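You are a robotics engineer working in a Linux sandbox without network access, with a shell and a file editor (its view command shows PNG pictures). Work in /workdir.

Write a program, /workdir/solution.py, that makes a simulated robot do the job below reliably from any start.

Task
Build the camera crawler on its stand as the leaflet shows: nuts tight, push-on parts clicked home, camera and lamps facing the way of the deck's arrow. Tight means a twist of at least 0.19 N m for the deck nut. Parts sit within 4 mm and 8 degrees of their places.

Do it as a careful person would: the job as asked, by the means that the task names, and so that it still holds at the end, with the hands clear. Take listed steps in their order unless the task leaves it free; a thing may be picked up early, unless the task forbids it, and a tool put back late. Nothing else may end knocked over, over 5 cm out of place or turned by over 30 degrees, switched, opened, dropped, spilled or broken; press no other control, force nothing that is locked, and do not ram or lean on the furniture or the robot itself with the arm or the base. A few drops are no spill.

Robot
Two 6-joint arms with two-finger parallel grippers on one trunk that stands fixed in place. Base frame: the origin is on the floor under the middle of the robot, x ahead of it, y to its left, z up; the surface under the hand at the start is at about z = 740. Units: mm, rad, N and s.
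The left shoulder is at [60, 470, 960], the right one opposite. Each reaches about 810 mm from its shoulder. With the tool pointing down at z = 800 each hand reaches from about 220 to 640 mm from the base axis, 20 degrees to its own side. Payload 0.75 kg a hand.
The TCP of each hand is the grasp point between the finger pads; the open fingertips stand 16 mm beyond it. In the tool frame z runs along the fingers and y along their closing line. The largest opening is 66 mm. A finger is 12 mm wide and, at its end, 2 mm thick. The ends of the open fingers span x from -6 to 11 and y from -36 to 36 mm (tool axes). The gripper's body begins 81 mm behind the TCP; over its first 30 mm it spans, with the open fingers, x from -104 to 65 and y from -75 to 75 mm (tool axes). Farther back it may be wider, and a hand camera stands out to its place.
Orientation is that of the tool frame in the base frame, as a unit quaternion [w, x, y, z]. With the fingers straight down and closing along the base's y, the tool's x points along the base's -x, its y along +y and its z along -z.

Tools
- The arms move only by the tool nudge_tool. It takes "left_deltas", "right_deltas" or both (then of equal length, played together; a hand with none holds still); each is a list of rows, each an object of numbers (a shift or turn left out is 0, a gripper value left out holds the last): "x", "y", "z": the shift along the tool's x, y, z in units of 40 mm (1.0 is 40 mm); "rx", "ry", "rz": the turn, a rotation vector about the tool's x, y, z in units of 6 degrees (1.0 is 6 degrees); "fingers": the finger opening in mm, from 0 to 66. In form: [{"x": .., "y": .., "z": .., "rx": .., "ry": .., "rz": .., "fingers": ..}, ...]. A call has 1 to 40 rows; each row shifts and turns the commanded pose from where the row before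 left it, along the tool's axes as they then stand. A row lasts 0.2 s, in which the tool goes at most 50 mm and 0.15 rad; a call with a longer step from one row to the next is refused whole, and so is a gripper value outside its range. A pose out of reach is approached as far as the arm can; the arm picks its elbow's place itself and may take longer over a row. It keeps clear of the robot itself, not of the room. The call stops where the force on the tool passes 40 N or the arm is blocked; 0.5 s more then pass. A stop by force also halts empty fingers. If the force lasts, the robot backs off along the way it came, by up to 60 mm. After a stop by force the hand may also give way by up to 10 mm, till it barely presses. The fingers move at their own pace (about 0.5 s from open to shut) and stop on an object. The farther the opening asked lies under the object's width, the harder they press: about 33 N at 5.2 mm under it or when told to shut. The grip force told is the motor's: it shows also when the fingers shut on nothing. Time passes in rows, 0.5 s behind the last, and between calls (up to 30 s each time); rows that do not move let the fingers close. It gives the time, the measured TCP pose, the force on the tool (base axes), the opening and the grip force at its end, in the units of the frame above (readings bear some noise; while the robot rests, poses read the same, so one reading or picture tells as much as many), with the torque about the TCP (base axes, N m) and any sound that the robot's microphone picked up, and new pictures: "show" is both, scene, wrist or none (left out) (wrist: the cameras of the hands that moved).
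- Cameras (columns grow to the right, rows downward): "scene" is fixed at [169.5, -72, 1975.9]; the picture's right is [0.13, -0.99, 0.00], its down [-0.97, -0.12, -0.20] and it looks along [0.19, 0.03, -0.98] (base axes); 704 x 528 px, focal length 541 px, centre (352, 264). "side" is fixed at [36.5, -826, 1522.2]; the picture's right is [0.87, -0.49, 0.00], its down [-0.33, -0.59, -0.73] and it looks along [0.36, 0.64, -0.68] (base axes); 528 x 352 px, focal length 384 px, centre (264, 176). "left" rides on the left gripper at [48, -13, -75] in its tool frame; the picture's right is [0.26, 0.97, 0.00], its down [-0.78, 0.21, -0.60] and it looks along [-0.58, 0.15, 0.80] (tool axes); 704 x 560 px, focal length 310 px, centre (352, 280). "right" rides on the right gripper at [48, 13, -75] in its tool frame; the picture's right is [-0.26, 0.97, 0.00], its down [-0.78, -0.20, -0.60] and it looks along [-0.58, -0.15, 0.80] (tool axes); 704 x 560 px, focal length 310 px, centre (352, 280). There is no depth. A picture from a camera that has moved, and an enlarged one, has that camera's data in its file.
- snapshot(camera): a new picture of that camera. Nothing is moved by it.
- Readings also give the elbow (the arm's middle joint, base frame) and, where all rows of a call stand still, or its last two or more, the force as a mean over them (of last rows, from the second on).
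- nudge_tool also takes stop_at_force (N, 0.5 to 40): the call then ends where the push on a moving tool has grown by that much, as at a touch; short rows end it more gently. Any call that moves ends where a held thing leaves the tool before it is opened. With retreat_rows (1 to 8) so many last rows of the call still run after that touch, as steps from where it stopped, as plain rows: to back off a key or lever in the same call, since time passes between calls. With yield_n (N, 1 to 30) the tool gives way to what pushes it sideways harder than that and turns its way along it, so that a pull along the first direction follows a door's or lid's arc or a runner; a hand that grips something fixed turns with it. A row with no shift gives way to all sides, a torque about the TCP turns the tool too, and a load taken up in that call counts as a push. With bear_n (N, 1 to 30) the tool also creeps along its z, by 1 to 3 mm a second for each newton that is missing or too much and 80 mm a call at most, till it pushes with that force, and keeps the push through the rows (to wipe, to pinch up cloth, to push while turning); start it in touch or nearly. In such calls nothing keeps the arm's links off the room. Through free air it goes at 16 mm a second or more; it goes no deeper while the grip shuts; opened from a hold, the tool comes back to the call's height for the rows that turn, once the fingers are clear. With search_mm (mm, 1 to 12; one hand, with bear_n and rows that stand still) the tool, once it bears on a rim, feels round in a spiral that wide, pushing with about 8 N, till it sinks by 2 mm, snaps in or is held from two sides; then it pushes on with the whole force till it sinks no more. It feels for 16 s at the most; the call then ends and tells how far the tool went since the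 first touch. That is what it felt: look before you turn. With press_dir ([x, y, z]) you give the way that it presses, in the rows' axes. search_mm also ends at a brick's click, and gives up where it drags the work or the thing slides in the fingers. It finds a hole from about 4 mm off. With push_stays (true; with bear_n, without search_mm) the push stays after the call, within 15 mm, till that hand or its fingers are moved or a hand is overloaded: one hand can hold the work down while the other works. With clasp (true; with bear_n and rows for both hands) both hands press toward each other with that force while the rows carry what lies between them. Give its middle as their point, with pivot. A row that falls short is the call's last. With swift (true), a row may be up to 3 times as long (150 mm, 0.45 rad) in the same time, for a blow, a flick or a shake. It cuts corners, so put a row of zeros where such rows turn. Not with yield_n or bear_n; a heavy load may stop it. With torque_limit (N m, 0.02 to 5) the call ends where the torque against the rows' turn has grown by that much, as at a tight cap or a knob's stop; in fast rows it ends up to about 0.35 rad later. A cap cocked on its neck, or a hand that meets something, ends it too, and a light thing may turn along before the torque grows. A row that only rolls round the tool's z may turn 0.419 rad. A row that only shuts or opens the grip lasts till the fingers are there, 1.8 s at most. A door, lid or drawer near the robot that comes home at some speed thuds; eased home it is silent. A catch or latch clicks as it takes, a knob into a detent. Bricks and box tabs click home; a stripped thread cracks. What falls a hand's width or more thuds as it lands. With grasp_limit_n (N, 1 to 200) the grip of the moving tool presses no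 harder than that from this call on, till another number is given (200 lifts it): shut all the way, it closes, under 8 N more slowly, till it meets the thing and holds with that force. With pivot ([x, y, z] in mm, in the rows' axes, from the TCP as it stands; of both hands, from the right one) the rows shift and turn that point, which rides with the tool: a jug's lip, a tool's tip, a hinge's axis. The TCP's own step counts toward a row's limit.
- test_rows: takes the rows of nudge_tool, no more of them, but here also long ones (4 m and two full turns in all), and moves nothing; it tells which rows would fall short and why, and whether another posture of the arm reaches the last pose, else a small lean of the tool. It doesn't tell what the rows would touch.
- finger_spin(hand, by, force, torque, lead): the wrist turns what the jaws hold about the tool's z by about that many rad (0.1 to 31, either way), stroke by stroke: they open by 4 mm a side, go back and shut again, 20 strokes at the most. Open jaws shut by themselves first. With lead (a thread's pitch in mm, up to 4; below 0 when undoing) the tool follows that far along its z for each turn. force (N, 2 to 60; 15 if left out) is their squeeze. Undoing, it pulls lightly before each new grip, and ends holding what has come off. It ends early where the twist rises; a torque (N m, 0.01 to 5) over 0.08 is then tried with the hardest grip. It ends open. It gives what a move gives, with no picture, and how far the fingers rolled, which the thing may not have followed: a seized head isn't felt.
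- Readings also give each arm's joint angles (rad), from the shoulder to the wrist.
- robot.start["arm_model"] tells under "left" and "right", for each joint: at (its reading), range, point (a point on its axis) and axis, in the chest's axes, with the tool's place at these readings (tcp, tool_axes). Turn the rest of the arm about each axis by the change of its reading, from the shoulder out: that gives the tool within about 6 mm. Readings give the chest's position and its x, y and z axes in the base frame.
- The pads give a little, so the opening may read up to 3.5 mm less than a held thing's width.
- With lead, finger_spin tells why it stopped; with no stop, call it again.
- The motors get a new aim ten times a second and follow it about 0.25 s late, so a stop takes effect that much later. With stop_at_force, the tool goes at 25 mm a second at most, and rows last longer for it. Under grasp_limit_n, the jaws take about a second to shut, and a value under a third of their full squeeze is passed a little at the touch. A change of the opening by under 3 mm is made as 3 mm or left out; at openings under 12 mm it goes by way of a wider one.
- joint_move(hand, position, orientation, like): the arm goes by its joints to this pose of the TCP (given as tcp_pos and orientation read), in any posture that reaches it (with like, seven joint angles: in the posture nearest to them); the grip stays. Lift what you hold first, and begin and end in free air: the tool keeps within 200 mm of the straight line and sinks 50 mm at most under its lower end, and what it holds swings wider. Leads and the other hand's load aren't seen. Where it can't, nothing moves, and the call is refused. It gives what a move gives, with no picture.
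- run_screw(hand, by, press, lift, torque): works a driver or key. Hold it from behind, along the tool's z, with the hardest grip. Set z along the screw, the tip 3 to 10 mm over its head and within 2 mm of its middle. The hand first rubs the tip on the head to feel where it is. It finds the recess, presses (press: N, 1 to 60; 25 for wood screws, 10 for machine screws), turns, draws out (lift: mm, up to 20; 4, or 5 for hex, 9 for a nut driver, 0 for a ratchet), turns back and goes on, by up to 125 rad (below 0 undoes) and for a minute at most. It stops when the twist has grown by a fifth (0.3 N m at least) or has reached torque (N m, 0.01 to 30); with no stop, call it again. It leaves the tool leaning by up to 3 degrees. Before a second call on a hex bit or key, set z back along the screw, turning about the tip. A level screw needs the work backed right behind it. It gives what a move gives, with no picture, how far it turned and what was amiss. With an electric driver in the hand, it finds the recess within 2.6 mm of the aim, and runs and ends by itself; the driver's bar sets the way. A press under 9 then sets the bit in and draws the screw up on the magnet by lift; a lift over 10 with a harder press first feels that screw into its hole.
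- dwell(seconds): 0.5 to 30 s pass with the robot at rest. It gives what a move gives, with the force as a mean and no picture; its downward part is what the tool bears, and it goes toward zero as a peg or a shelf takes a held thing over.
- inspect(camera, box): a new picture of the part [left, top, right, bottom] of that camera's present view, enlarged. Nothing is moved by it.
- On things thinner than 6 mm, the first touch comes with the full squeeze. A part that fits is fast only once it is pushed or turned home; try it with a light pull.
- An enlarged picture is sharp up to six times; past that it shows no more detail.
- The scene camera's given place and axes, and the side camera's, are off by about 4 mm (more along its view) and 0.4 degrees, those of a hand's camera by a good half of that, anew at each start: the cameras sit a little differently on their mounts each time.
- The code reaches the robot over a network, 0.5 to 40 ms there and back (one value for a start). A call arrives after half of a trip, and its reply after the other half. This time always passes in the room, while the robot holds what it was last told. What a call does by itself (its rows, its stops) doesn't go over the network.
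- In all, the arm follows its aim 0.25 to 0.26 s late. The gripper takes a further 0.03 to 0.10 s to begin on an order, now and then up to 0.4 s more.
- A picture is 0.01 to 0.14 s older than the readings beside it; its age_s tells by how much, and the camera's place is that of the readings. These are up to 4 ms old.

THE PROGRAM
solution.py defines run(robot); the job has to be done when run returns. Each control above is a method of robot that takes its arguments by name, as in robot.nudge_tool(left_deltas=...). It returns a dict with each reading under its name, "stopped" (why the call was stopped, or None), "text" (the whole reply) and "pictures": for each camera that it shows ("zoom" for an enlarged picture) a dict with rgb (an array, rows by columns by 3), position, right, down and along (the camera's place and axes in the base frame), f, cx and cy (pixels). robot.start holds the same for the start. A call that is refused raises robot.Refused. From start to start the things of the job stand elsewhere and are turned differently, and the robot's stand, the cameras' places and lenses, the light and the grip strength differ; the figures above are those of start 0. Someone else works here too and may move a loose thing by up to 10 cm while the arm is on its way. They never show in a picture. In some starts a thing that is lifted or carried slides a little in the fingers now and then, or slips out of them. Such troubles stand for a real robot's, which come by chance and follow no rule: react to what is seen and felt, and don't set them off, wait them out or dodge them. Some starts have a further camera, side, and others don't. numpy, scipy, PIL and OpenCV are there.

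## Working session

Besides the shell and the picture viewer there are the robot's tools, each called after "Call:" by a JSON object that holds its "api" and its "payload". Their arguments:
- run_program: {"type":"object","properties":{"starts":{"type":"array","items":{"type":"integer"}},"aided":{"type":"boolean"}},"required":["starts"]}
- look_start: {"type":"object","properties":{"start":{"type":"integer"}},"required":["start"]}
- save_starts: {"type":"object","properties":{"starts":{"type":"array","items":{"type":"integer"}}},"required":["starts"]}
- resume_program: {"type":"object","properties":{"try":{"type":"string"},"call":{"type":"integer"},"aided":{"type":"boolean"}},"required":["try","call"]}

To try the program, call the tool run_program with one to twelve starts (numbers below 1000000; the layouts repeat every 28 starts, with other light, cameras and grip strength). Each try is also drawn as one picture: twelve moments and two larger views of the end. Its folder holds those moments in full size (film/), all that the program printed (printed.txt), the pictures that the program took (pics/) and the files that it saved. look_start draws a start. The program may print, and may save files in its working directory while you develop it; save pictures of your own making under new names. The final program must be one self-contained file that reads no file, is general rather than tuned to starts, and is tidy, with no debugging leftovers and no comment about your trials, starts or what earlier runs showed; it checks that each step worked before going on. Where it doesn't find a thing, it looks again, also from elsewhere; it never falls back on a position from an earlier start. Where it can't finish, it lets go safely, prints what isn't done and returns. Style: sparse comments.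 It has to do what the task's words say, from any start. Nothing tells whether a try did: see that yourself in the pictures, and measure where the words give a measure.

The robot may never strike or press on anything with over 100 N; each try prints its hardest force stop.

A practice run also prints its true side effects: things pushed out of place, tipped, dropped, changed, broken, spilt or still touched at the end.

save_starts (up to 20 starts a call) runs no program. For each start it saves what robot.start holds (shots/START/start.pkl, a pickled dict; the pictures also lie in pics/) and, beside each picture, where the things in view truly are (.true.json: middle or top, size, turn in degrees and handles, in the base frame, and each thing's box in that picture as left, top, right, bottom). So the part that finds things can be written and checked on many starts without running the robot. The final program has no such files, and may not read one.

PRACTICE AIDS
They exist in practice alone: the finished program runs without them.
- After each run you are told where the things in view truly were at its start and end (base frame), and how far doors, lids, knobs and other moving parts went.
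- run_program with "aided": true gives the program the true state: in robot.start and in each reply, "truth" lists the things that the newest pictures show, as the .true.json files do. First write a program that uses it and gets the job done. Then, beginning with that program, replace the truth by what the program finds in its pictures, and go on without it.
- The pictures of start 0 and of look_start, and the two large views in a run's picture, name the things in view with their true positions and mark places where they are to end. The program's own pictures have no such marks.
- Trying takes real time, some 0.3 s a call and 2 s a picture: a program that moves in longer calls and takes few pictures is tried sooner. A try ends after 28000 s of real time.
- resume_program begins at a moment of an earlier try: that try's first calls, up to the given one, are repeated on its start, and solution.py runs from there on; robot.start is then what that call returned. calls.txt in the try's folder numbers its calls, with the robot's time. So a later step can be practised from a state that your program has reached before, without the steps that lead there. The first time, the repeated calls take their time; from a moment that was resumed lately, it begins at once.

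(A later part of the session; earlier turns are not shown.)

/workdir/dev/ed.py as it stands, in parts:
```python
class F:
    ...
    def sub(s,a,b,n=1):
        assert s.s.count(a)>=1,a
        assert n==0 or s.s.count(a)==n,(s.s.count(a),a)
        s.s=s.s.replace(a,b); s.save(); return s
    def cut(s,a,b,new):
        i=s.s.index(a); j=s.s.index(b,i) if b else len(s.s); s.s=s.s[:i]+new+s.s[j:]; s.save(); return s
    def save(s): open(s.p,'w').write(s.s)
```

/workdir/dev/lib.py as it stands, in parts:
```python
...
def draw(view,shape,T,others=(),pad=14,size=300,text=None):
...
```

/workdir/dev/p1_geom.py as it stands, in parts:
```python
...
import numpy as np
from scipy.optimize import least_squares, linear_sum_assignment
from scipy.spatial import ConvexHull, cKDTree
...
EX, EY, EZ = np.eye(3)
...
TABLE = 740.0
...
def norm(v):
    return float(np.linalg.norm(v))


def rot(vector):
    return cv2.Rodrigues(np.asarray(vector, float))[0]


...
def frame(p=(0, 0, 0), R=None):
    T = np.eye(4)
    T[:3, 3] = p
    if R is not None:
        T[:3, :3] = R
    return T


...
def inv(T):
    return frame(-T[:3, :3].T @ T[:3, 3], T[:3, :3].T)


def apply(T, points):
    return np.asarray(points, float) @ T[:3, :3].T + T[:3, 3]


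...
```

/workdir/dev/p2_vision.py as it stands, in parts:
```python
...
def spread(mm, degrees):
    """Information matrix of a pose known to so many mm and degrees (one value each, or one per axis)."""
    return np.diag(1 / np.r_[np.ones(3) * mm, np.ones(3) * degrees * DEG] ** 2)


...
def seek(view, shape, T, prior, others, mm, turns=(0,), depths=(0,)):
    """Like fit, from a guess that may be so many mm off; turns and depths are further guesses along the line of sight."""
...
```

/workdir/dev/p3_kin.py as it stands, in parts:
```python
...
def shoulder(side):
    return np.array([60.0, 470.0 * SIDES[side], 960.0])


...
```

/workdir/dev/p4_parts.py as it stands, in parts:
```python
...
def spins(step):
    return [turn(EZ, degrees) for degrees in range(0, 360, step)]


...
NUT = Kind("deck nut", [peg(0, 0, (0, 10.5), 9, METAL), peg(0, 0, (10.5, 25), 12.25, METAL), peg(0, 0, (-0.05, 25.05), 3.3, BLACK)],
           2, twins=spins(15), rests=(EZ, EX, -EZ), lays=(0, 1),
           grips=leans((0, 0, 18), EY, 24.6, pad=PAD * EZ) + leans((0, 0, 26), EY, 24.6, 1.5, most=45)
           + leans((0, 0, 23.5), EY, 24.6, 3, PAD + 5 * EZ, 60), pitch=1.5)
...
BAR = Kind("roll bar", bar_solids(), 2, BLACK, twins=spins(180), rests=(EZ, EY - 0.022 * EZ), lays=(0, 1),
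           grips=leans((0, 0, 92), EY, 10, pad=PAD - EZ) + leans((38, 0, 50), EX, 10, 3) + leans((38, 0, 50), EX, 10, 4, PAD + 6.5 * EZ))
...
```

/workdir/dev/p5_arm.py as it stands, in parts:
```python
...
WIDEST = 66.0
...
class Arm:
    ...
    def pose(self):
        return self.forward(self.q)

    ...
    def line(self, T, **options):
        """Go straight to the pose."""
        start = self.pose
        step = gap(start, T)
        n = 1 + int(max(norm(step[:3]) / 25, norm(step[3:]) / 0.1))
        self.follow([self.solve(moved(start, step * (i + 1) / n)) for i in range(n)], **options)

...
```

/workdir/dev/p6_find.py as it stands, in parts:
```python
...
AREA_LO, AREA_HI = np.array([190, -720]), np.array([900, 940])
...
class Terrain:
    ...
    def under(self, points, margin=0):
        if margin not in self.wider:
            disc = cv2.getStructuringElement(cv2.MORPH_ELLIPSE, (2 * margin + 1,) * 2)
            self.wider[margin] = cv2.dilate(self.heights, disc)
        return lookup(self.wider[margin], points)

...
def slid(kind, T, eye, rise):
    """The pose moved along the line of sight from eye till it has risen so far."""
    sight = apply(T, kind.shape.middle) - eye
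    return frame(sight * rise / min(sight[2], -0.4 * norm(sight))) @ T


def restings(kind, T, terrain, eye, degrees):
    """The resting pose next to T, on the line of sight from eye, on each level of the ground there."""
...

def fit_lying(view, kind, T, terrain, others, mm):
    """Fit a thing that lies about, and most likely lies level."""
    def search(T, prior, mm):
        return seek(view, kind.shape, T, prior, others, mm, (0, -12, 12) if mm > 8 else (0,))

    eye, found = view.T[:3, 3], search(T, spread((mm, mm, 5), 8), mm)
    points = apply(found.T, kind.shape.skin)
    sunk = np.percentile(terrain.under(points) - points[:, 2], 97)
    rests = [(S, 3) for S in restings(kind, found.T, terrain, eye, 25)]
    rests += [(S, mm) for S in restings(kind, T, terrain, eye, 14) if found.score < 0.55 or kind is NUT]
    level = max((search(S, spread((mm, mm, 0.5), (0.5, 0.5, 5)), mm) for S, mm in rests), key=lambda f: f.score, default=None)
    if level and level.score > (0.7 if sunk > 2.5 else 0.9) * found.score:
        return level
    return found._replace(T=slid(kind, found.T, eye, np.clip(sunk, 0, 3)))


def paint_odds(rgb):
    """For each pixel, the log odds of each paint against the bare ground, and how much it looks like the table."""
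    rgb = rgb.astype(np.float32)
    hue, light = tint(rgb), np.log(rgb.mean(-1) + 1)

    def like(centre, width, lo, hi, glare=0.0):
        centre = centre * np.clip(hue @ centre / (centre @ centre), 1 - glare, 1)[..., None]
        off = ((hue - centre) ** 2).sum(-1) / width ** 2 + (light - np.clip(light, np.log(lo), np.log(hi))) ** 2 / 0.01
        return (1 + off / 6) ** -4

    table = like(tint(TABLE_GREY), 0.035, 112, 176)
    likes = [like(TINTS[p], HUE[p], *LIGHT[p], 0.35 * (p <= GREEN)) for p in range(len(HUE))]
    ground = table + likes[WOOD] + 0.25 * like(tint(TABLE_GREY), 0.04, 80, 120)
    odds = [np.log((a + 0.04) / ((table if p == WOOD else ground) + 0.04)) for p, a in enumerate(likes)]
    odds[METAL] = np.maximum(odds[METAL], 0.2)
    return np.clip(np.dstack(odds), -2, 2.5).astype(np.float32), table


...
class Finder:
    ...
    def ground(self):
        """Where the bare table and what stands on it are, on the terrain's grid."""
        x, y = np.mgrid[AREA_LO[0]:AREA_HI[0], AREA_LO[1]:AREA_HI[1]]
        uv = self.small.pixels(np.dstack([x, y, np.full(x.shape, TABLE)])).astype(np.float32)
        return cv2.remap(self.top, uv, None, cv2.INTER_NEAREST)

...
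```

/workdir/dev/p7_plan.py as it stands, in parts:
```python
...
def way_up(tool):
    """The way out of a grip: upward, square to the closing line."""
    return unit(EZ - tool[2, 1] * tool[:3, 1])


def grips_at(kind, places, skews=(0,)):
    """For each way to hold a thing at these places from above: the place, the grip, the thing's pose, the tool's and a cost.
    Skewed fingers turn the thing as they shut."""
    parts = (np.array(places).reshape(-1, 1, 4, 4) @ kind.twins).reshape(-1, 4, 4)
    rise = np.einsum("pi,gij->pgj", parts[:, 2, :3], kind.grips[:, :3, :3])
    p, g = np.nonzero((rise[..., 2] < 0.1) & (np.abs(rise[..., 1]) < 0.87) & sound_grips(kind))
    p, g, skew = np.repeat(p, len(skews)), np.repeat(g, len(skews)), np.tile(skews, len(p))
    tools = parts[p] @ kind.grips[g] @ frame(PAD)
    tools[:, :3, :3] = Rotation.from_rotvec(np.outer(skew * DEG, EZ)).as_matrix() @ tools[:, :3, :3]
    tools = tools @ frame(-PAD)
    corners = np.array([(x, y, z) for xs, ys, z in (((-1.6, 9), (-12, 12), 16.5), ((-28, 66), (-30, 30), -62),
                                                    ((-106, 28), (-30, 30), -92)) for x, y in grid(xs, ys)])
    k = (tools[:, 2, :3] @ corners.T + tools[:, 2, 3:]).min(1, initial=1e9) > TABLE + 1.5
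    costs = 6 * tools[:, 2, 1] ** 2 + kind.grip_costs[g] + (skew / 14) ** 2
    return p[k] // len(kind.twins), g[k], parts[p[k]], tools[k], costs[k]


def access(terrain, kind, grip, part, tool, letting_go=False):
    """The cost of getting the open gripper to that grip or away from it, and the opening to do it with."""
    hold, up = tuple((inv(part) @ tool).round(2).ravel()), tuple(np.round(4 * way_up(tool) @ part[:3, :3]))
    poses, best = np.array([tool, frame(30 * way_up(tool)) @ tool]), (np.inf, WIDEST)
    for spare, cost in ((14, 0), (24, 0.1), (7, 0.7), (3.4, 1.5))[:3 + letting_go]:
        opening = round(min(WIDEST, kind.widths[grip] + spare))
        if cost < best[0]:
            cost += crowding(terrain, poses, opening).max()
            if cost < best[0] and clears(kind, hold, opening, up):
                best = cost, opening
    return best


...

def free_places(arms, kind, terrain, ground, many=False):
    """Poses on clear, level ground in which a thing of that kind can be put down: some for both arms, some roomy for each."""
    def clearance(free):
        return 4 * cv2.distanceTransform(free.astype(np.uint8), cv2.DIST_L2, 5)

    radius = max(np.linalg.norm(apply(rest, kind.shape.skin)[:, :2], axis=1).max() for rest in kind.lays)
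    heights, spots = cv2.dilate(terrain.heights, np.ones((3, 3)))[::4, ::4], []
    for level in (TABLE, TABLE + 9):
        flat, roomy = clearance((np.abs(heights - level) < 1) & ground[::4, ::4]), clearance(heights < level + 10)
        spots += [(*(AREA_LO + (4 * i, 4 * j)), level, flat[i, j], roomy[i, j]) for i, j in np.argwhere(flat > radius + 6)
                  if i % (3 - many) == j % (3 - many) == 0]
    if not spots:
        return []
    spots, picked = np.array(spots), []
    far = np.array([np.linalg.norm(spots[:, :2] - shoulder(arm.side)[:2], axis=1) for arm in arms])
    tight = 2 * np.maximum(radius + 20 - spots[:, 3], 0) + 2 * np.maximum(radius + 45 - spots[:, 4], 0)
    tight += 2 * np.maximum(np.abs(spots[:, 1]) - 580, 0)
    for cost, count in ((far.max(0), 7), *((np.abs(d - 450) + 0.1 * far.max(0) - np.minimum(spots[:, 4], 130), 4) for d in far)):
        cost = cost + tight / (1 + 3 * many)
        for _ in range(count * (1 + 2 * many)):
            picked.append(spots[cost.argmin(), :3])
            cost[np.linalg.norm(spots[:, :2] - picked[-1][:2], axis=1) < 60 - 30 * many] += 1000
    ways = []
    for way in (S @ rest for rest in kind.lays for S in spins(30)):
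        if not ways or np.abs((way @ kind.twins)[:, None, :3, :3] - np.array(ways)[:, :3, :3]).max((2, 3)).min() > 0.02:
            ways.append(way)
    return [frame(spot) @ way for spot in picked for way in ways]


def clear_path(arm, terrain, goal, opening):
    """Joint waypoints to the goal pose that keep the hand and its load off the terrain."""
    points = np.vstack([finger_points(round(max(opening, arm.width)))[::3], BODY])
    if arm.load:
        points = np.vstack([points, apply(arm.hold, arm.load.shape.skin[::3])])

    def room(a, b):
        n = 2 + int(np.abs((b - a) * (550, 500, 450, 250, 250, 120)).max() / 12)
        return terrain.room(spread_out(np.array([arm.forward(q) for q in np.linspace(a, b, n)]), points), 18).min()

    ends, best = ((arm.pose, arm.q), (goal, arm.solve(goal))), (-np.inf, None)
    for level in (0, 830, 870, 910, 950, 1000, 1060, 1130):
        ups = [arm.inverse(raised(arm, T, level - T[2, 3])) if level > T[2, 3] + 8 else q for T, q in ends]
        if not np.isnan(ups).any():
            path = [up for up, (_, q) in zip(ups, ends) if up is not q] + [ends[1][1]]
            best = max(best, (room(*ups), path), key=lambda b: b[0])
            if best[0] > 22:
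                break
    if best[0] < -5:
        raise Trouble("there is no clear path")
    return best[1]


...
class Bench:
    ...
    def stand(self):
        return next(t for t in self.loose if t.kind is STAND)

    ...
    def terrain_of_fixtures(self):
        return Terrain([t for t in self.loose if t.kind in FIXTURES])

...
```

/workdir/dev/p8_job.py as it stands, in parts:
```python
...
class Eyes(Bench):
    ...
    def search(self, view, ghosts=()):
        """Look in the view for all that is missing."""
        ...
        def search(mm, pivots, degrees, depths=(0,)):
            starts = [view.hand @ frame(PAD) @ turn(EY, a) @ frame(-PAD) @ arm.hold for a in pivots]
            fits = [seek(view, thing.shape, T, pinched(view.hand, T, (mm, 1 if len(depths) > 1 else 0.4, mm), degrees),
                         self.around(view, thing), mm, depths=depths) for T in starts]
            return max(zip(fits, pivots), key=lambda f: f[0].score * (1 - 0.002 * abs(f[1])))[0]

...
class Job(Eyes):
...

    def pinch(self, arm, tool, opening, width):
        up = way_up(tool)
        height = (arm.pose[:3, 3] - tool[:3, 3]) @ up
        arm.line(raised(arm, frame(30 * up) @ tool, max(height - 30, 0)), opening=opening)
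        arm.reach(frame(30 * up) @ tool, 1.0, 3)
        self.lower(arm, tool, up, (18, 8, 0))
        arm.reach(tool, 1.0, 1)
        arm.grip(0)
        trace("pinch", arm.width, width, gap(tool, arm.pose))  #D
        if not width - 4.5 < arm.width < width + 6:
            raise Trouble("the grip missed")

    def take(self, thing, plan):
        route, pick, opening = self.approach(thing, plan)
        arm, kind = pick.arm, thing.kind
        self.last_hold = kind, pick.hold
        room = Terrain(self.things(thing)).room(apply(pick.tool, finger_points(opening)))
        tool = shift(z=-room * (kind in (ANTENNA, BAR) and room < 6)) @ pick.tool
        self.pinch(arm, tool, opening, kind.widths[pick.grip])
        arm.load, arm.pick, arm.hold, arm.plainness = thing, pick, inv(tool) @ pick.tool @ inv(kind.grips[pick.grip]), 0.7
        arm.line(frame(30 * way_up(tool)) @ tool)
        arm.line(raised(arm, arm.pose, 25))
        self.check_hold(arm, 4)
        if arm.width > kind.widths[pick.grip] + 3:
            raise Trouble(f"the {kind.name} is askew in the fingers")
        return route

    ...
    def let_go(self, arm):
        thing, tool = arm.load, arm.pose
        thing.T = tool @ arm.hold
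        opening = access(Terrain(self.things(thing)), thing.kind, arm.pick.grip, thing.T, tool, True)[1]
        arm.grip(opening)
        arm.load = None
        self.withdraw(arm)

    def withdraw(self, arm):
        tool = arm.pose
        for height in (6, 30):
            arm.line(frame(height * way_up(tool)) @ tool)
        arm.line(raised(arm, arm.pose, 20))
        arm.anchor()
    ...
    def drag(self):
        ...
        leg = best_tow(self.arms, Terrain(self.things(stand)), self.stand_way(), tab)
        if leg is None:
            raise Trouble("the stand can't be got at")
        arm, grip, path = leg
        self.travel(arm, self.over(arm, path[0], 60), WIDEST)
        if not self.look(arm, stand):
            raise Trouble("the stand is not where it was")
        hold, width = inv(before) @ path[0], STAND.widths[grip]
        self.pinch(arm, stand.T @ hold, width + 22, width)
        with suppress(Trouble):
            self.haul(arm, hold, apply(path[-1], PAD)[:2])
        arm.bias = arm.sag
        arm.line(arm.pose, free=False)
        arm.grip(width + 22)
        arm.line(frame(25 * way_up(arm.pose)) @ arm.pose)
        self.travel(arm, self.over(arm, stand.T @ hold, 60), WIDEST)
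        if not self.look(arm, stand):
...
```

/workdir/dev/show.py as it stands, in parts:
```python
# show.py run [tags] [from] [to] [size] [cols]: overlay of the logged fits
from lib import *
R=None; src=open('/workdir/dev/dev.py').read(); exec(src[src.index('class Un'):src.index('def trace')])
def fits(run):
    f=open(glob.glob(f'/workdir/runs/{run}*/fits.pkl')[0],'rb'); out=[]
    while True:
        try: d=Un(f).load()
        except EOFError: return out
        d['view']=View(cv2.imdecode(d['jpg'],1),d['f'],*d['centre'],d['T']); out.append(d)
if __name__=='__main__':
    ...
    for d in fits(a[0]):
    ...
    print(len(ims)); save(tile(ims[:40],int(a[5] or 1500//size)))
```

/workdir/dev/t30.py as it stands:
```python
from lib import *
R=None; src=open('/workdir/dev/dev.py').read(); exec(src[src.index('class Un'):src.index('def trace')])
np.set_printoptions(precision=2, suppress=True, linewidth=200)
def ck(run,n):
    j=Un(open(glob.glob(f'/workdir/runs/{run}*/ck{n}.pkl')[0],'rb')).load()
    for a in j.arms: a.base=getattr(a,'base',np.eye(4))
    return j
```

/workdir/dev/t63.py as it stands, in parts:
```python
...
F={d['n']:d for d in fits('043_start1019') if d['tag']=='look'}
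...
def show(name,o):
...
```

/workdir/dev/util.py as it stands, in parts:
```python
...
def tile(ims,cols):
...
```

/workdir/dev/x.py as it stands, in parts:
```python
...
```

View /workdir/pics/m.png

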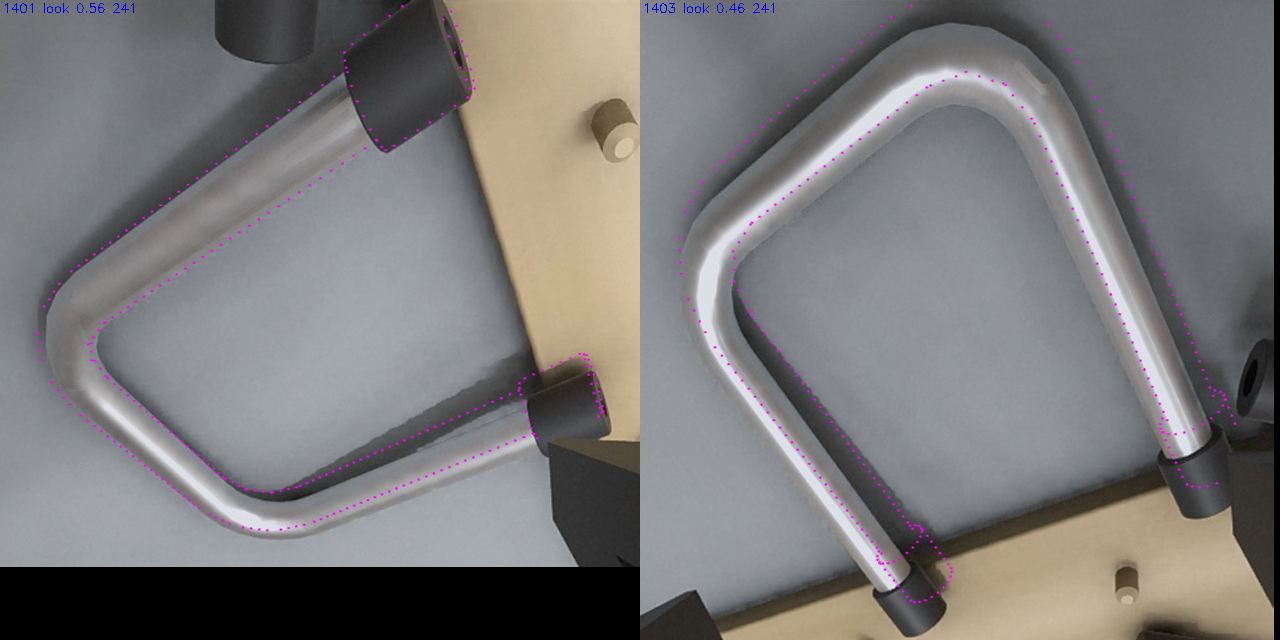

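```bash
cd /workdir/dev; cat ed.py; head -30 p1_geom.py; cat > e1.py <<'EOF'
from ed import F
f=F(1)
f.sub("linear_sum_assignment","linear_sum_assignment, linprog",1)
f=F(6)
f.sub('''def fit_lying(view, kind, T, terrain, others, mm):''','''def tipped(kind, T, terrain):
    """The pose tipped and lowered till the thing rests on uneven ground."""
    for _ in range(3):
        points, middle = apply(T, kind.shape.skin), apply(T, kind.shape.middle)
        levers = np.c_[np.ones(len(points)), np.cross(points - middle, EZ)[:, :2]]
        step = linprog((1, 0, 0), -levers, points[:, 2] - terrain.under(points), bounds=((-99, 99), (-0.1, 0.1), (-0.1, 0.1))).x
        T = T if step is None else frame(middle + step[0] * EZ, rot(np.r_[step[1:], 0])) @ frame(-middle) @ T
    return T


def fit_lying(view, kind, T, terrain, others, mm):''')
f.cut('''    eye, found = view.T[:3, 3], search(T, spread((mm, mm, 5), 8), mm)''','''def paint_odds''','''    def sunk(T):
        points = apply(T, kind.shape.skin)
        return np.percentile(terrain.under(points) - points[:, 2], 97)

    eye, found = view.T[:3, 3], search(T, spread((mm, mm, 5), 8), mm)
    rests = [(S, 3) for S in restings(kind, found.T, terrain, eye, 25)]
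    rests += [(S, mm) for S in restings(kind, T, terrain, eye, 14) if found.score < 0.55 or kind is NUT]
    levels = [search(S, spread((mm, mm, 0.5), (0.5, 0.5, 5)), mm) for S, mm in rests]
    levels = [f for f in levels if sunk(f.T) < 4]
    if not levels and np.ptp(terrain.under(apply(T, kind.shape.skin))) > 3:
        levels = [search(tipped(kind, S, terrain), spread((mm, mm, 1), (1.5, 1.5, 5)), mm) for S in (T, found.T)]
    level = max(levels, key=lambda f: f.score, default=None)
    if level and level.score > (0.7 if sunk(found.T) > 2.5 else 0.9) * found.score:
        return level
    return found._replace(T=slid(kind, found.T, eye, np.clip(sunk(found.T), 0, 3)))


''')
f=F(7)
f.sub('''def grips_at(kind''','''def way_out(kind, part, tool):
    """The way of the open fingers to and from a grip; along them where they would catch in a roll bar's arch."""
    hooked = kind is BAR and abs(part[2, 2]) > 0.7 and abs(tool[:3, 1] @ part[:3, 0]) > 0.7
    return -tool[:3, 2] if hooked else way_up(tool)


def grips_at(kind''')
f.sub('''    """The way out of a grip: upward, square to the closing line."""''','''    """Upward, square to the closing line."""''')
f.sub('''    hold, up = tuple((inv(part) @ tool).round(2).ravel()), tuple(np.round(4 * way_up(tool) @ part[:3, :3]))
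    poses, best = np.array([tool, frame(30 * way_up(tool)) @ tool]), (np.inf, WIDEST)''','''    way = way_out(kind, part, tool)
    hold, up = tuple((inv(part) @ tool).round(2).ravel()), tuple(np.round(4 * way @ part[:3, :3]))
    poses, best = np.array([tool, frame(30 * way) @ tool]), (np.inf, WIDEST)''')
f.cut('''def free_places(arms''','''def clear_path(''','''def free_places(arms, kind, terrain, ground, many=False):
    """Poses on clear, level ground in which a thing of that kind can be put down: some for both arms, some roomy for each."""
    def clearance(free):
        return 4 * cv2.distanceTransform(free.astype(np.uint8), cv2.DIST_L2, 5)

    def best_spots(radius):
        spots, picked = ground_spots[ground_spots[:, 3] > radius + 6], []
        far = np.array([np.linalg.norm(spots[:, :2] - shoulder(arm.side)[:2], axis=1) for arm in arms])
        tight = 2 * np.maximum(radius + 20 - spots[:, 3], 0) + 2 * np.maximum(radius + 45 - spots[:, 4], 0)
        tight += 2 * np.maximum(np.abs(spots[:, 1]) - 580, 0)
        for cost, count in ((far.max(0), 7), *((np.abs(d - 450) + 0.1 * far.max(0) - np.minimum(spots[:, 4], 130), 4) for d in far)):
            cost = cost + tight / (1 + 3 * many)
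            for _ in range(min(count * (1 + 2 * many), len(spots))):
                picked.append(spots[cost.argmin(), :3])
                cost[np.linalg.norm(spots[:, :2] - picked[-1][:2], axis=1) < 60 - 30 * many] += 1000
        return picked

    heights, ground_spots = cv2.dilate(terrain.heights, np.ones((3, 3)))[::4, ::4], []
    for level in (TABLE, TABLE + 9):
        flat, roomy = clearance((np.abs(heights - level) < 1) & ground[::4, ::4]), clearance(heights < level + 10)
        ground_spots += [(*(AREA_LO + (4 * i, 4 * j)), level, flat[i, j], roomy[i, j]) for i, j in np.argwhere(flat > 15)
                         if i % (3 - many) == j % (3 - many) == 0]
    ground_spots, ways, places = np.reshape(ground_spots, (-1, 5)), [], []
    for rest in kind.lays:
        spots = best_spots(max(np.linalg.norm(apply(rest, kind.shape.skin)[:, :2], axis=1).max(), 12))
        for way in (S @ rest for S in spins(30)):
            if not ways or np.abs((way @ kind.twins)[:, None, :3, :3] - np.array(ways)[:, :3, :3]).max((2, 3)).min() > 0.02:
                ways.append(way)
                places += [frame(spot) @ way for spot in spots]
    return places


''')
f=F(8)
f.sub('''    def pinch(self, arm, tool, opening, width):
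        up = way_up(tool)
        height = (arm.pose[:3, 3] - tool[:3, 3]) @ up
''','''    def pinch(self, arm, thing, tool, opening, width):
        up = way_out(thing.kind, thing.T, tool)
        height = (arm.pose[:3, 3] - tool[:3, 3]) @ up
''')
f.sub("self.pinch(arm, tool, opening, kind.widths[pick.grip])","self.pinch(arm, thing, tool, opening, kind.widths[pick.grip])")
f.sub("self.pinch(arm, stand.T @ hold,","self.pinch(arm, stand, stand.T @ hold,")
f.sub('''        arm.load = None
        self.withdraw(arm)

    def withdraw(self, arm):
        tool = arm.pose
        for height in (6, 30):
            arm.line(frame(height * way_up(tool)) @ tool)
''','''        arm.load = None
        self.withdraw(arm, way_out(thing.kind, thing.T, tool))

    def withdraw(self, arm, way=None):
        tool = arm.pose
        for height in (6, 30):
            arm.line(frame(height * (way_up(tool) if way is None else way)) @ tool)
''')
EOF
python e1.py && timeout 550 python t63.py 2>&1 | grep -v "^\[(\|^{" | cut -c1-600
```

```text
class F:
    def __init__(s,n):
        import glob; s.p=glob.glob(f'/workdir/dev/p{n}_*.py')[0] if isinstance(n,int) else n; s.s=open(s.p).read()
    def sub(s,a,b,n=1):
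        assert s.s.count(a)>=1,a
        assert n==0 or s.s.count(a)==n,(s.s.count(a),a)
        s.s=s.s.replace(a,b); s.save(); return s
    def cut(s,a,b,new):
        i=s.s.index(a); j=s.s.index(b,i) if b else len(s.s); s.s=s.s[:i]+new+s.s[j:]; s.save(); return s
    def save(s): open(s.p,'w').write(s.s)
import itertools
from collections import namedtuple
from contextlib import suppress
from functools import cached_property, lru_cache

import cv2
import numpy as np
from scipy.optimize import least_squares, linear_sum_assignment
from scipy.spatial import ConvexHull, cKDTree
from scipy.spatial.transform import Rotation

EX, EY, EZ = np.eye(3)
DEG = np.pi / 180
TABLE = 740.0


# ---------------------------------------------------------------- frames

def unit(v):
    v = np.asarray(v, float)
    return v / (np.linalg.norm(v, axis=-1, keepdims=True) + 1e-12)


def norm(v):
    return float(np.linalg.norm(v))


def rot(vector):
    return cv2.Rodrigues(np.asarray(vector, float))[0]

[[  -0.55   -0.02   -0.84  461.72]
 [  -0.84   -0.      0.55 -119.79]
 [  -0.01    1.     -0.01  756.62]
 [   0.      0.      0.      1.  ]] [[   0.99    0.07    0.09  492.18]
 [   0.1    -0.08   -0.99 -125.67]
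 [  -0.06    0.99   -0.09  754.37]
 [   0.      0.      0.      1.  ]]
start 65 37 [(0, 124), (0, 125), (0, 126), (0, 127), (0, 138), (0, 139), (0, 140), (0, 141), (0, 143), (1, 48), (1, 49), (1, 96), (1, 97), (1, 98), (1, 99), (1, 100), (1, 101), (1, 114), (1, 115), (1, 116), (1, 117), (1, 118), (1, 119), (1, 120), (1, 121), (1, 122), (1, 123), (1, 124), (1, 125), (1, 126), (1, 127), (1, 138), (1, 139), (1, 140), (1, 141), (1, 142), (1, 143)]
places 5955 5561 
places 21356 18970 
[[Route(cost=np.float64(10.926169641084826), pick=Option(arm=<lib.Arm object at 0x7f1d02840ec0>, grip=np.int64(127), hold=np.int64(127), part=array([[  -0.55,   -0.02,   -0.84,  461.72],
       [  -0.84,   -0.  ,    0.55, -119.79],
       [  -0.01,    1.  ,   -0.01,  756.62],
       [   0.  ,    0.  ,    0.  ,    1.  ]]), tool=array([[  -0.58,    0.55,    0.6 ,  391.82],
       [   0.39,    0.84,   -0.39, -119.49],
       [  -0.72,    0.01,   -0.7 ,  768.96],
       [   0.  ,    0.  ,    0.  ,    1.  ]])), put=Option(arm=<lib.Arm object at 0x7f1d02840ec0>, grip=np.int64(127), hold=np.int64(127), part=array([[ -0.96,   0.29,   0.  , 443.09],
       [ -0.29,  -0.96,   0.  , 311.81],
       [  0.  ,  -0.  ,   1.  , 833.95],
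       [  0.  ,   0.  ,   0.  ,   1.  ]]), tool=array([[ -0.2 ,   0.96,  -0.21, 410.77],
       [  0.68,   0.29,   0.68, 287.91],
       [  0.71,  -0.  ,  -0.71, 892.45],
       [  0.  ,   0.  ,   0.  ,   1.  ]])), relays=0)]]
start 33 33 [(1, 48), (1, 49), (1, 50), (1, 51), (1, 52), (1, 53), (1, 90), (1, 92), (1, 93), (1, 94), (1, 95), (1, 96), (1, 97), (1, 98), (1, 99), (1, 100), (1, 101), (1, 102), (1, 103), (1, 118), (1, 119), (1, 120), (1, 121), (1, 122), (1, 123), (1, 124), (1, 125), (1, 127), (1, 138), (1, 140), (1, 141), (1, 142), (1, 143)]
places 6997 6632 
places 24339 22053 
[[Route(cost=np.float64(16.390965275042454), pick=Option(arm=<lib.Arm object at 0x7f1d0284d6d0>, grip=np.int64(93), hold=np.int64(237), part=array([[  -0.99,   -0.07,    0.09,  492.18],
       [  -0.1 ,    0.08,   -0.99, -125.67],
       [   0.06,   -0.99,   -0.09,  754.37],
       [   0.  ,    0.  ,    0.  ,    1.  ]]), tool=array([[  -0.05,    0.99,   -0.1 ,  460.28],
       [   0.82,    0.1 ,    0.57, -187.08],
       [   0.57,   -0.06,   -0.82,  757.52],
       [   0.  ,    0.  ,    0.  ,    1.  ]])), put=Option(arm=<lib.Arm object at 0x7f1d0284d6d0>, grip=np.int64(93), hold=np.int64(237), part=array([[  1.,   0.,   0., 382.],
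       [  0.,   1.,   0.,  84.],
       [  0.,   0.,   1., 749.],
       [  0.,   0.,   0.,   1.]]), tool=array([[  0.  ,  -1.  ,   0.  , 420.  ],
       [ -0.5 ,  -0.  ,   0.87,  78.01],
       [ -0.87,  -0.  ,  -0.5 , 806.62],
       [  0.  ,   0.  ,   0.  ,   1.  ]])), relays=1)]]
```

```bash
cd /workdir/dev; cat drop.py; cat > t64.py <<'EOF'
from t30 import *
import show
b=ck('043_start1019',1382); ter=b.terrain_of_fixtures()
ims=[]
for d in show.fits('043_start1019'):
    if d['tag']=='look' and d['n'] in (1401,1403,1385,1387):
        f=fit_lying(d['view'],BAR,d['before'],ter,d['others'],12)
        print(d['n'],round(d['found'].score,2),round(f.score,2),f.T[:3,3],f.T[2,:3])
EOF
python t64.py
```

```text
# sabotage: DROPS = {kind name: count}
import random
_travel = Eyes.travel
def _drop(self, arm, T, opening=None):
    k = arm.load and arm.load.kind.name
    if k and DROPS.get(k, 0) > 0 and arm.miss(T) > 80:
        DROPS[k] -= 1; rng = random.Random(SEED + R.n)
        for other in self.arms:
            if other is not arm: self.park(other)
        arm.anchor()
        path = clear_path(arm, Terrain(self.things(arm.load)), T, 0); P = np.array([arm.q] + list(path))
        d = np.r_[0, np.cumsum(np.linalg.norm(np.diff(P, axis=0), axis=1))]; at = d[-1] * rng.uniform(*SPAN); i = np.searchsorted(d, at)
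        arm.follow(list(P[1:i]) + [P[i - 1] + (P[i] - P[i - 1]) * (at - d[i - 1]) / (d[i] - d[i - 1])])
        w = arm.width; arm.grip(min(w + 25, 66)); arm.send([{}] * 3); arm.grip(0); say("SABOTAGE", k, arm.pose[:3, 3].round(), arm.width)
        raise Trouble("the held thing left the tool")
    _travel(self, arm, T, opening)
Eyes.travel = _drop
1385 0.69 0.68 [ 462.57 -120.41  756.31] [-0.01  1.   -0.02]
1387 0.81 0.8 [ 461.72 -119.78  756.62] [-0.01  1.   -0.01]
1401 0.56 0.55 [ 492.11 -125.68  754.42] [-0.06  0.99 -0.09]
1403 0.46 0.45 [ 488.59 -128.01  752.67] [-0.06  1.   -0.01]
```

```bash
cd /workdir/dev; cat > t64.py <<'EOF'
from t30 import *
import show
b=ck('043_start1019',1382); ter=b.terrain_of_fixtures()
ims=[]
for d in show.fits('043_start1019'):
    if d['tag']=='look' and d['n'] in (1401,1403):
        for T in (d['before'],d['found'].T):
            S=tipped(BAR,T,ter); p=apply(T,BAR.shape.skin); print(T[:3,3],T[2,:3],'->',S[:3,3],S[2,:3],np.percentile(ter.under(p)-p[:,2],(90,97,100)))
            f=seek(d['view'],BAR.shape,S,spread((12,12,1),(1.5,1.5,5)),d['others'],12,(0,-12,12)); print('   ',round(f.score,2),f.T[:3,3],f.T[2,:3])
        ims.append(show.draw(d['view'],BAR.shape,f.T,d['others'],pad=30,size=640,text=''))
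show.save(show.tile(ims,2))
EOF
python t64.py
```

```text
[ 490.25 -125.53  755.4 ] [-0.09  0.99 -0.04] -> [ 489.85 -125.9   756.66] [ 0.01  0.99 -0.12] [-4.67 -1.99  4.38]
    0.74 [ 492.42 -125.77  757.43] [ 0.01  0.99 -0.12]
[ 492.18 -125.67  754.37] [-0.06  0.99 -0.09] -> [ 491.83 -125.88  756.53] [ 0.01  0.99 -0.12] [-1.98  0.    4.6 ]
    0.74 [ 492.44 -125.77  757.38] [ 0.01  0.99 -0.12]
[ 492.18 -125.67  754.37] [-0.06  0.99 -0.09] -> [ 491.83 -125.88  756.53] [ 0.01  0.99 -0.12] [-1.98  0.    4.6 ]
    0.5 [ 489.35 -127.56  758.62] [ 0.08  0.99 -0.09]
[ 490.53 -126.75  747.28] [ 0.    1.   -0.02] -> [ 490.53 -127.1   756.4 ] [ 0.01  0.99 -0.12] [-0.37  6.29  8.86]
    0.5 [ 489.35 -127.56  758.6 ] [ 0.09  0.99 -0.09]
```

```bash
cd /workdir/dev; cat > e1.py <<'EOF'
from ed import F
f=F(6)
f.cut('''    levels = [f for f in levels if sunk(f.T) < 4]''','''    if level and level.score >''','''    level = max((f for f in levels if sunk(f.T) < 4), key=lambda f: f.score, default=None)
    best = max(found.score, level.score if level else 0)
    if best < 0.65 and np.ptp(terrain.under(apply(found.T, kind.shape.skin))) > 3:
        leaning = search(tipped(kind, found.T, terrain), spread((mm, mm, 1), (1.5, 1.5, 5)), mm)
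        if leaning.score > 1.12 * best:
            return leaning
''')
EOF
python e1.py; cat > t64.py <<'EOF'
from t30 import *
import show
b=ck('043_start1019',1382); ter=b.terrain_of_fixtures(); T=None
for d in show.fits('043_start1019'):
    if d['tag']=='look' and d['n'] in (1401,1403):
        f=fit_lying(d['view'],BAR,d['before'] if T is None else T,ter,d['others'],12); T=f.T
        print(d['n'],round(d['found'].score,2),round(f.score,2),f.T[:3,3],f.T[2,:3])
EOF
python t64.py; grep -n "CHECKPOINT" ../runs/043_start1019/log.txt | tail -5; cat mk.sh
```

```text
1401 0.56 0.64 [ 493.5  -125.72  756.2 ] [ 0.05  0.99 -0.16]
1403 0.46 0.49 [ 488.17 -126.36  762.91] [ 0.06  0.98 -0.19]
78:[1229] CHECKPOINT 17 clock 2128.9 real 959 cpu 27
104:[1305] CHECKPOINT 17 clock 2248.8 real 1045 cpu 62
108:[1309] CHECKPOINT 17 clock 2256.4 real 1049 cpu 62
136:[1378] CHECKPOINT 17 clock 2423.0 real 1208 cpu 152
140:[1382] CHECKPOINT 17 clock 2431.4 real 1212 cpu 152
#!/bin/bash
# mk.sh [try call] [experiment.py] : dev build of solution.py
cd /workdir/dev; (echo 'import os; os.environ["OMP_NUM_THREADS"] = os.environ["OPENBLAS_NUM_THREADS"] = "1"'; cat p[1-9]_*.py dev.py; echo 'cv2.setNumThreads(1)') > ../solution.py
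if [ -n "$2" ]; then echo "RESUME = ('$1', $2)" >> ../solution.py; shift 2; fi
if [ -n "$1" ]; then cat $1 >> ../solution.py; fi
python3 -m py_compile ../solution.py
```

```bash
cd /workdir/dev; cat > e1.py <<'EOF'
from ed import F
f=F(6)
f.sub('''        leaning = search(tipped(kind, found.T, terrain), spread((mm, mm, 1), (1.5, 1.5, 5)), mm)
''','''        leaning = max((search(tipped(kind, S, terrain), spread((mm, mm, 1), (1.5, 1.5, 5)), mm) for S in (T, found.T)), key=lambda f: f.score)
''')
EOF
python e1.py; python t64.py; (echo 'DROPS={"roll bar":2}; SEED=1; SPAN=(0.1,0.6)'; cat drop.py) > x.py; ./mk.sh 040_start1019,040_start1021,040_start1015 0 x.py
```

```text
1401 0.56 0.74 [ 492.42 -125.77  757.43] [ 0.01  0.99 -0.12]
1403 0.46 0.51 [ 489.29 -127.72  757.85] [ 0.13  0.99 -0.11]
```

Call:
{"api": "resume_program", "payload": {"try": "040_start1019", "call": 1126, "aided": true}}

```text
start 1019: the program ran to its end; ended at 2416 s after 253 calls; force stops 0; side effects: none; picture: runs/044_start1019/film.png
truly, at the start (base frame, mm): work stand middle [560.0, 325.0, 768.0], turned -21.0 degrees; crawler chassis middle [491.0, 774.0, 778.0], turned -56.0 degrees; drive wheel unit middle [529.0, 99.0, 787.0], turned -90.0 degrees; drive wheel unit middle [529.0, 11.0, 787.0], turned -90.0 degrees; drive wheel unit middle [619.0, 99.0, 787.0], turned -90.0 degrees; drive wheel unit middle [619.0, 11.0, 787.0], turned -90.0 degrees; battery pack middle [410.0, 499.0, 762.0], turned -113.0 degrees; crawler bumper middle [380.0, -214.0, 750.0], turned -72.0 degrees; crawler bumper middle [362.0, -120.0, 759.0], turned -63.0 degrees; crawler deck middle [557.0, 548.0, 769.0], turned 0.0 degrees; roll bar middle [517.0, -63.0, 799.0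], turned 0.0 degrees; roll bar middle [517.0, -109.0, 799.0], turned 0.0 degrees; radio receiver middle [353.0, 306.0, 752.0], turned -39.0 degrees; mast camera middle [432.0, 185.0, 760.0], turned -113.0 degrees; deck nut middle [611.0, 200.0, 752.0], turned -17.0 degrees; deck nut middle [332.0, 80.0, 761.0], turned -26.0 degrees
truly, at the end (base frame, mm): work stand middle [432.0, 351.0, 768.0], turned 17.0 degrees; crawler chassis middle [432.0, 352.0, 816.0], turned -163.0 degrees; drive wheel unit middle [346.0, 369.0, 810.0], turned -163.0 degrees; drive wheel unit middle [495.0, 414.0, 810.0], turned -163.0 degrees; drive wheel unit middle [370.0, 290.0, 810.0], turned 17.0 degrees; drive wheel unit middle [519.0, 335.0, 810.0], turned 17.0 degrees; crawler bumper middle [324.0, 319.0, 806.0], turned 17.0 degrees; crawler bumper middle [540.0, 385.0, 806.0], turned -162.0 degrees; crawler deck middle [432.0, 352.0, 841.0], turned 17.0 degrees; roll bar middle [443.0, 313.0, 883.0], turned -163.0 degrees; roll bar middle [420.0, 390.0, 883.0], turned -163.0 degrees; radio receiver middle [353.0, 328.0, 846.0], turned 17.0 degrees; mast camera middle [436.0, 353.0, 875.0], turned 17.0 degrees; deck nut middle [480.0, 366.0, 846.0], turned -19.0 degrees; deck nut middle [384.0, 337.0, 846.0], turned -16.0 degrees; head lamp middle [502.0, 404.0, 852.0], turned 17.0 degrees
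(0.0, 1126, '040_start1019')
rss 332 done 19 calls 1379 real 320 cpu 68 filled 19
```

```bash
cd /workdir/dev; grep -v "fit stays\|survey\|fit base" ../runs/044_start1019/log.txt | cut -c1-170 | tail -70
```

```text
[1246] fit look roll bar 0.75 103 [ 0.6 -0.1  0.2  0.1 -0.1  0.1] at [ 451.6 -103.3  749. ] 
[1253] pinch 8.40 10 [-1.3 -0.1 -0.2 -0.   0.4 -0.1]
[1256] fit held roll bar 0.82 38 [ 0.5 -1.2 -0.6  0.3 -0.9  0.7] at [ 450.3 -102.3  799.1] 
[1258] fit held roll bar 0.69 39 [-1.4  0.2  0.4  0.2 -0.7 -0.3] at [264.3 222.8 977.5] 
[1262] fit held roll bar 0.64 41 [ 2.   0.1  0.4 -0.3  0.9  0.1] at [418.5 386.9 853.8] 
[1263] RELERR roll bar [ 0.9 -0.3  0.2] tool [-0.4 -0.5 -0.7] base [-0.1  2.2  0.5]
[1267] CHECKPOINT 17 clock 2231.4 real 195 cpu 42
[1267] say hover roll bar [ 0.1 -0.4 15.3  0.1  0.2 -0.2] F [-2.5  1.2 -1.9] w 8.40 t 2231
[1268] say down roll bar [ 0.5  0.3  8.1  0.   0.1 -0.3] F [ 1.3 -0.2 -0.7] w 8.40 t 2233
[1269] say down roll bar [ 0.  -0.1  3.6  0.  -0.1 -0.1] F [-3.1 -0.5 -1.6] w 8.40 t 2234
[1270] say down roll bar [ 0.4  0.2  0.6  0.  -0.1 -0.1] F [ 0.  -1.3  2.3] w 8.40 t 2235
[1271] fit held roll bar 0.50 42 [ 0.1 -0.5  0.  -0.1 -0.1  0.4] at [420.3 387.7 834.3] 
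[1271] say seen roll bar [ 0.5 -0.2  0.7 -0.2 -0.2 -0.4] F [ 0.  -1.3  2.3] w 8.40 t 2235
[1275] CHECKPOINT 18 clock 2240.7 real 201 cpu 43
[1278] fit seated roll bar 0.42 188 [-0.1  0.2  0.5 -0.1  0.1  0.2]
[1278] fit seated roll bar 0.29 193 [ 0.1  0.8  1.6  0.9 -0.6  0.5]
[1278] say agreement 0.42 [-0.1  0.2  0.5 -0.1  0.1  0.2]
[1281] fit seated roll bar 0.50 214 [ 0.   0.4  0.  -0.1  0.1  0.3]
[1281] fit seated roll bar 0.31 220 [-1.9  3.3  5.5  2.9  1.9 -0.6]
[1281] say agreement 0.46 [-0.1  0.2  0.5 -0.1  0.1  0.2]
[1282] truth [('stand', 432.0, 351.0, 17.0, 0, [740.0, 796.0]), ('chassis', 433.0, 351.0, -162.0, 0, [786.0, 847.0]), ('bar', 420.0, 390.0, -162.0, 0, [834.0, 933.0])] mo
[1282] CHECKPOINT 18 clock 2251.6 real 214 cpu 47
[1285] fit look roll bar 0.41 206 [ 2.8  2.8 -0.3 -8.   2.3 -3.7] at [464.8 -97.7 756.1] 
[1287] fit look roll bar 0.46 160 [-0.2  1.2  8.   9.9 -1.  -0.3] at [464.5 -96.6 764.2] 
[1289] fit look roll bar 0.53 206 [-1.1 -4.   3.9  4.3 -1.   1.4] at [ 463.4 -100.6  768.1] 
[1296] pinch 8.40 10 [ 0.9  0.   2.1  0.1 -0.1 -0.4]
[1299] fit held roll bar 0.56 120 [-0.6 -0.7  2.4 -2.6 -1.3 -2.4] at [ 455.1 -104.5  816.7] 
[1301] fit held roll bar 0.49 119 [ 0.2 -0.   1.3 -0.2 -1.8 -0.1] at [387.5  86.3 781.5] 
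[1309] CHECKPOINT 18 clock 2307.7 real 242 cpu 53
[1312] fit look roll bar 0.79 112 [ 1.9  1.6  0.  -0.2  0.  -7.2] at [383.9  85.6 749. ] 
[1314] fit look roll bar 0.82 109 [-0.6  0.8 -0.   0.1  0.1 -0. ] at [383.4  86.4 749. ] 
[1321] pinch 8.40 10 [-0.7  0.9  0.6  0.3  0.1 -0. ]
[1324] fit held roll bar 0.89 54 [-0.1  0.3  0.3 -0.1 -0.1 -0.2] at [383.9  86.3 802.6] 
[1326] fit held roll bar 0.85 54 [ 0.   0.1 -0.  -0.1  0.2  0.1] at [446.8 313.9 899.6] 
[1332] fit held roll bar 0.78 53 [ 0.  -0.2 -0.9  0.  -0.   0.1] at [446.  312.2 853.5] 
[1333] RELERR roll bar [ 0.1 -0.8 -0.2] tool [ 0.2 -0.8  0.2] base [-0.4  2.6  0.3]
[1337] CHECKPOINT 18 clock 2348.9 real 267 cpu 55
[1337] say hover roll bar [ 1.4  0.7 15.2  0.4 -0.2 -0.1] F [ 2.4 -0.7 -0.9] w 8.40 t 2349
[1338] say down roll bar [-0.1 -0.1  7.5  0.1 -0.  -0.2] F [ 1.  -0.3 -2. ] w 8.40 t 2350
[1339] say down roll bar [ 0.3 -0.1  4.3  0.1 -0.   0.1] F [ 2.3  0.  -1.6] w 8.40 t 2352
[1340] say down roll bar [ 0.2 -0.2  1.1  0.  -0.1  0.1] F [ 2.8 -1.4  0.1] w 8.40 t 2353
[1341] fit held roll bar 0.86 52 [ 0.3  0.5 -0.1 -0.3  0.1 -0. ] at [444.2 311.2 835. ] 
[1341] say seen roll bar [-0.2  0.2  1.2  0.3  0.1  0.1] F [ 2.8 -1.4  0.1] w 8.40 t 2353
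[1345] CHECKPOINT 19 clock 2358.0 real 274 cpu 55
[1348] fit seated roll bar 0.48 200 [-0.3 -0.4  0.4  0.1  0.1  0. ]
[1348] fit seated roll bar 0.28 197 [ 0.5 -4.  10.8  0.3 -2.5  1.7]
[1348] say agreement 0.48 [-0.3 -0.4  0.4  0.1  0.1  0. ]
[1351] fit seated roll bar 0.66 146 [-0.2 -0.2  0.2 -0.1  0.1  0.1]
[1352] truth [('stand', 432.0, 351.0, 17.0, 0, [740.0, 796.0]), ('chassis', 433.0, 351.0, -162.0, 0, [786.0, 847.0]), ('bar', 444.0, 313.0, -162.0, 0, [834.0, 933.0])] mo
[1352] CHECKPOINT 19 clock 2369.8 real 284 cpu 58
[1355] fit seated bumper 0.63 154 [-0.2 -0.2  0.7  0.1 -0.3  0.1]
[1356] truth [('stand', 432.0, 351.0, 17.0, 0, [740.0, 796.0]), ('chassis', 433.0, 352.0, -163.0, 0, [786.0, 847.0]), ('bumper', 325.0, 318.0, 17.0, 0, [796.0, 816.0])] m
[1356] CHECKPOINT 19 clock 2375.2 real 289 cpu 59
[1359] fit seated bumper 0.70 151 [ 1.   0.7  0.9 -0.3 -0.1  1.5]
[1360] truth [('stand', 432.0, 351.0, 17.0, 0, [740.0, 796.0]), ('chassis', 432.0, 352.0, -163.0, 0, [786.0, 847.0]), ('bumper', 540.0, 385.0, -162.0, 0, [796.0, 816.0])]
[1360] CHECKPOINT 19 clock 2383.2 real 295 cpu 60
[1363] fit seated roll bar 0.44 200 [-0.2 -0.5  0.4  0.   0.   0.1]
[1363] fit seated roll bar 0.30 200 [ 0.1 -2.9 10.3  0.4 -0.7  3.8]
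[1363] say agreement 0.45 [-0.2 -0.5  0.4  0.   0.   0.1]
[1366] fit seated roll bar 0.65 145 [-0.5 -0.2  0.4 -0.2  0.1  0.1]
[1367] truth [('stand', 432.0, 351.0, 17.0, 0, [740.0, 796.0]), ('chassis', 432.0, 352.0, -163.0, 0, [786.0, 847.0]), ('bar', 443.0, 313.0, -163.0, 0, [834.0, 933.0])] mo
[1367] CHECKPOINT 19 clock 2397.0 real 305 cpu 63
[1370] fit seated roll bar 0.46 186 [-0.1  0.2  0.5 -0.2  0.2  0.2]
[1370] fit seated roll bar 0.29 186 [-0.5  0.6  0.   3.8  2.1 -0.5]
[1370] say agreement 0.46 [-0.1  0.2  0.5 -0.2  0.2  0.2]
[1373] fit seated roll bar 0.47 215 [-0.2  0.3  0.5 -0.1 -0.   0.3]
[1373] fit seated roll bar 0.28 223 [-1.9  3.4  4.4  4.1  2.3  0.3]
[1373] say agreement 0.47 [-0.1  0.2  0.5 -0.2  0.2  0.2]
[1374] truth [('stand', 432.0, 351.0, 17.0, 0, [740.0, 796.0]), ('chassis', 432.0, 352.0, -163.0, 0, [786.0, 847.0]), ('bar', 420.0, 390.0, -163.0, 0, [834.0, 933.0])] mo
[1374] CHECKPOINT 19 clock 2405.4 real 317 cpu 68
```

```bash
cd /workdir/dev; ./mk.sh; tail -c 300 ../solution.py
```

```text
    if not EXPERIMENT: JOB.stand_down()
    import resource
    print("rss", resource.getrusage(0).ru_maxrss // 1024, "done", sum(s.done for s in JOB.seats), "calls", R.n, f"real {time.time() - T0:.0f} cpu {time.process_time():.0f}", "filled", sum(s.filled for s in JOB.seats))
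cv2.setNumThreads(1)
```

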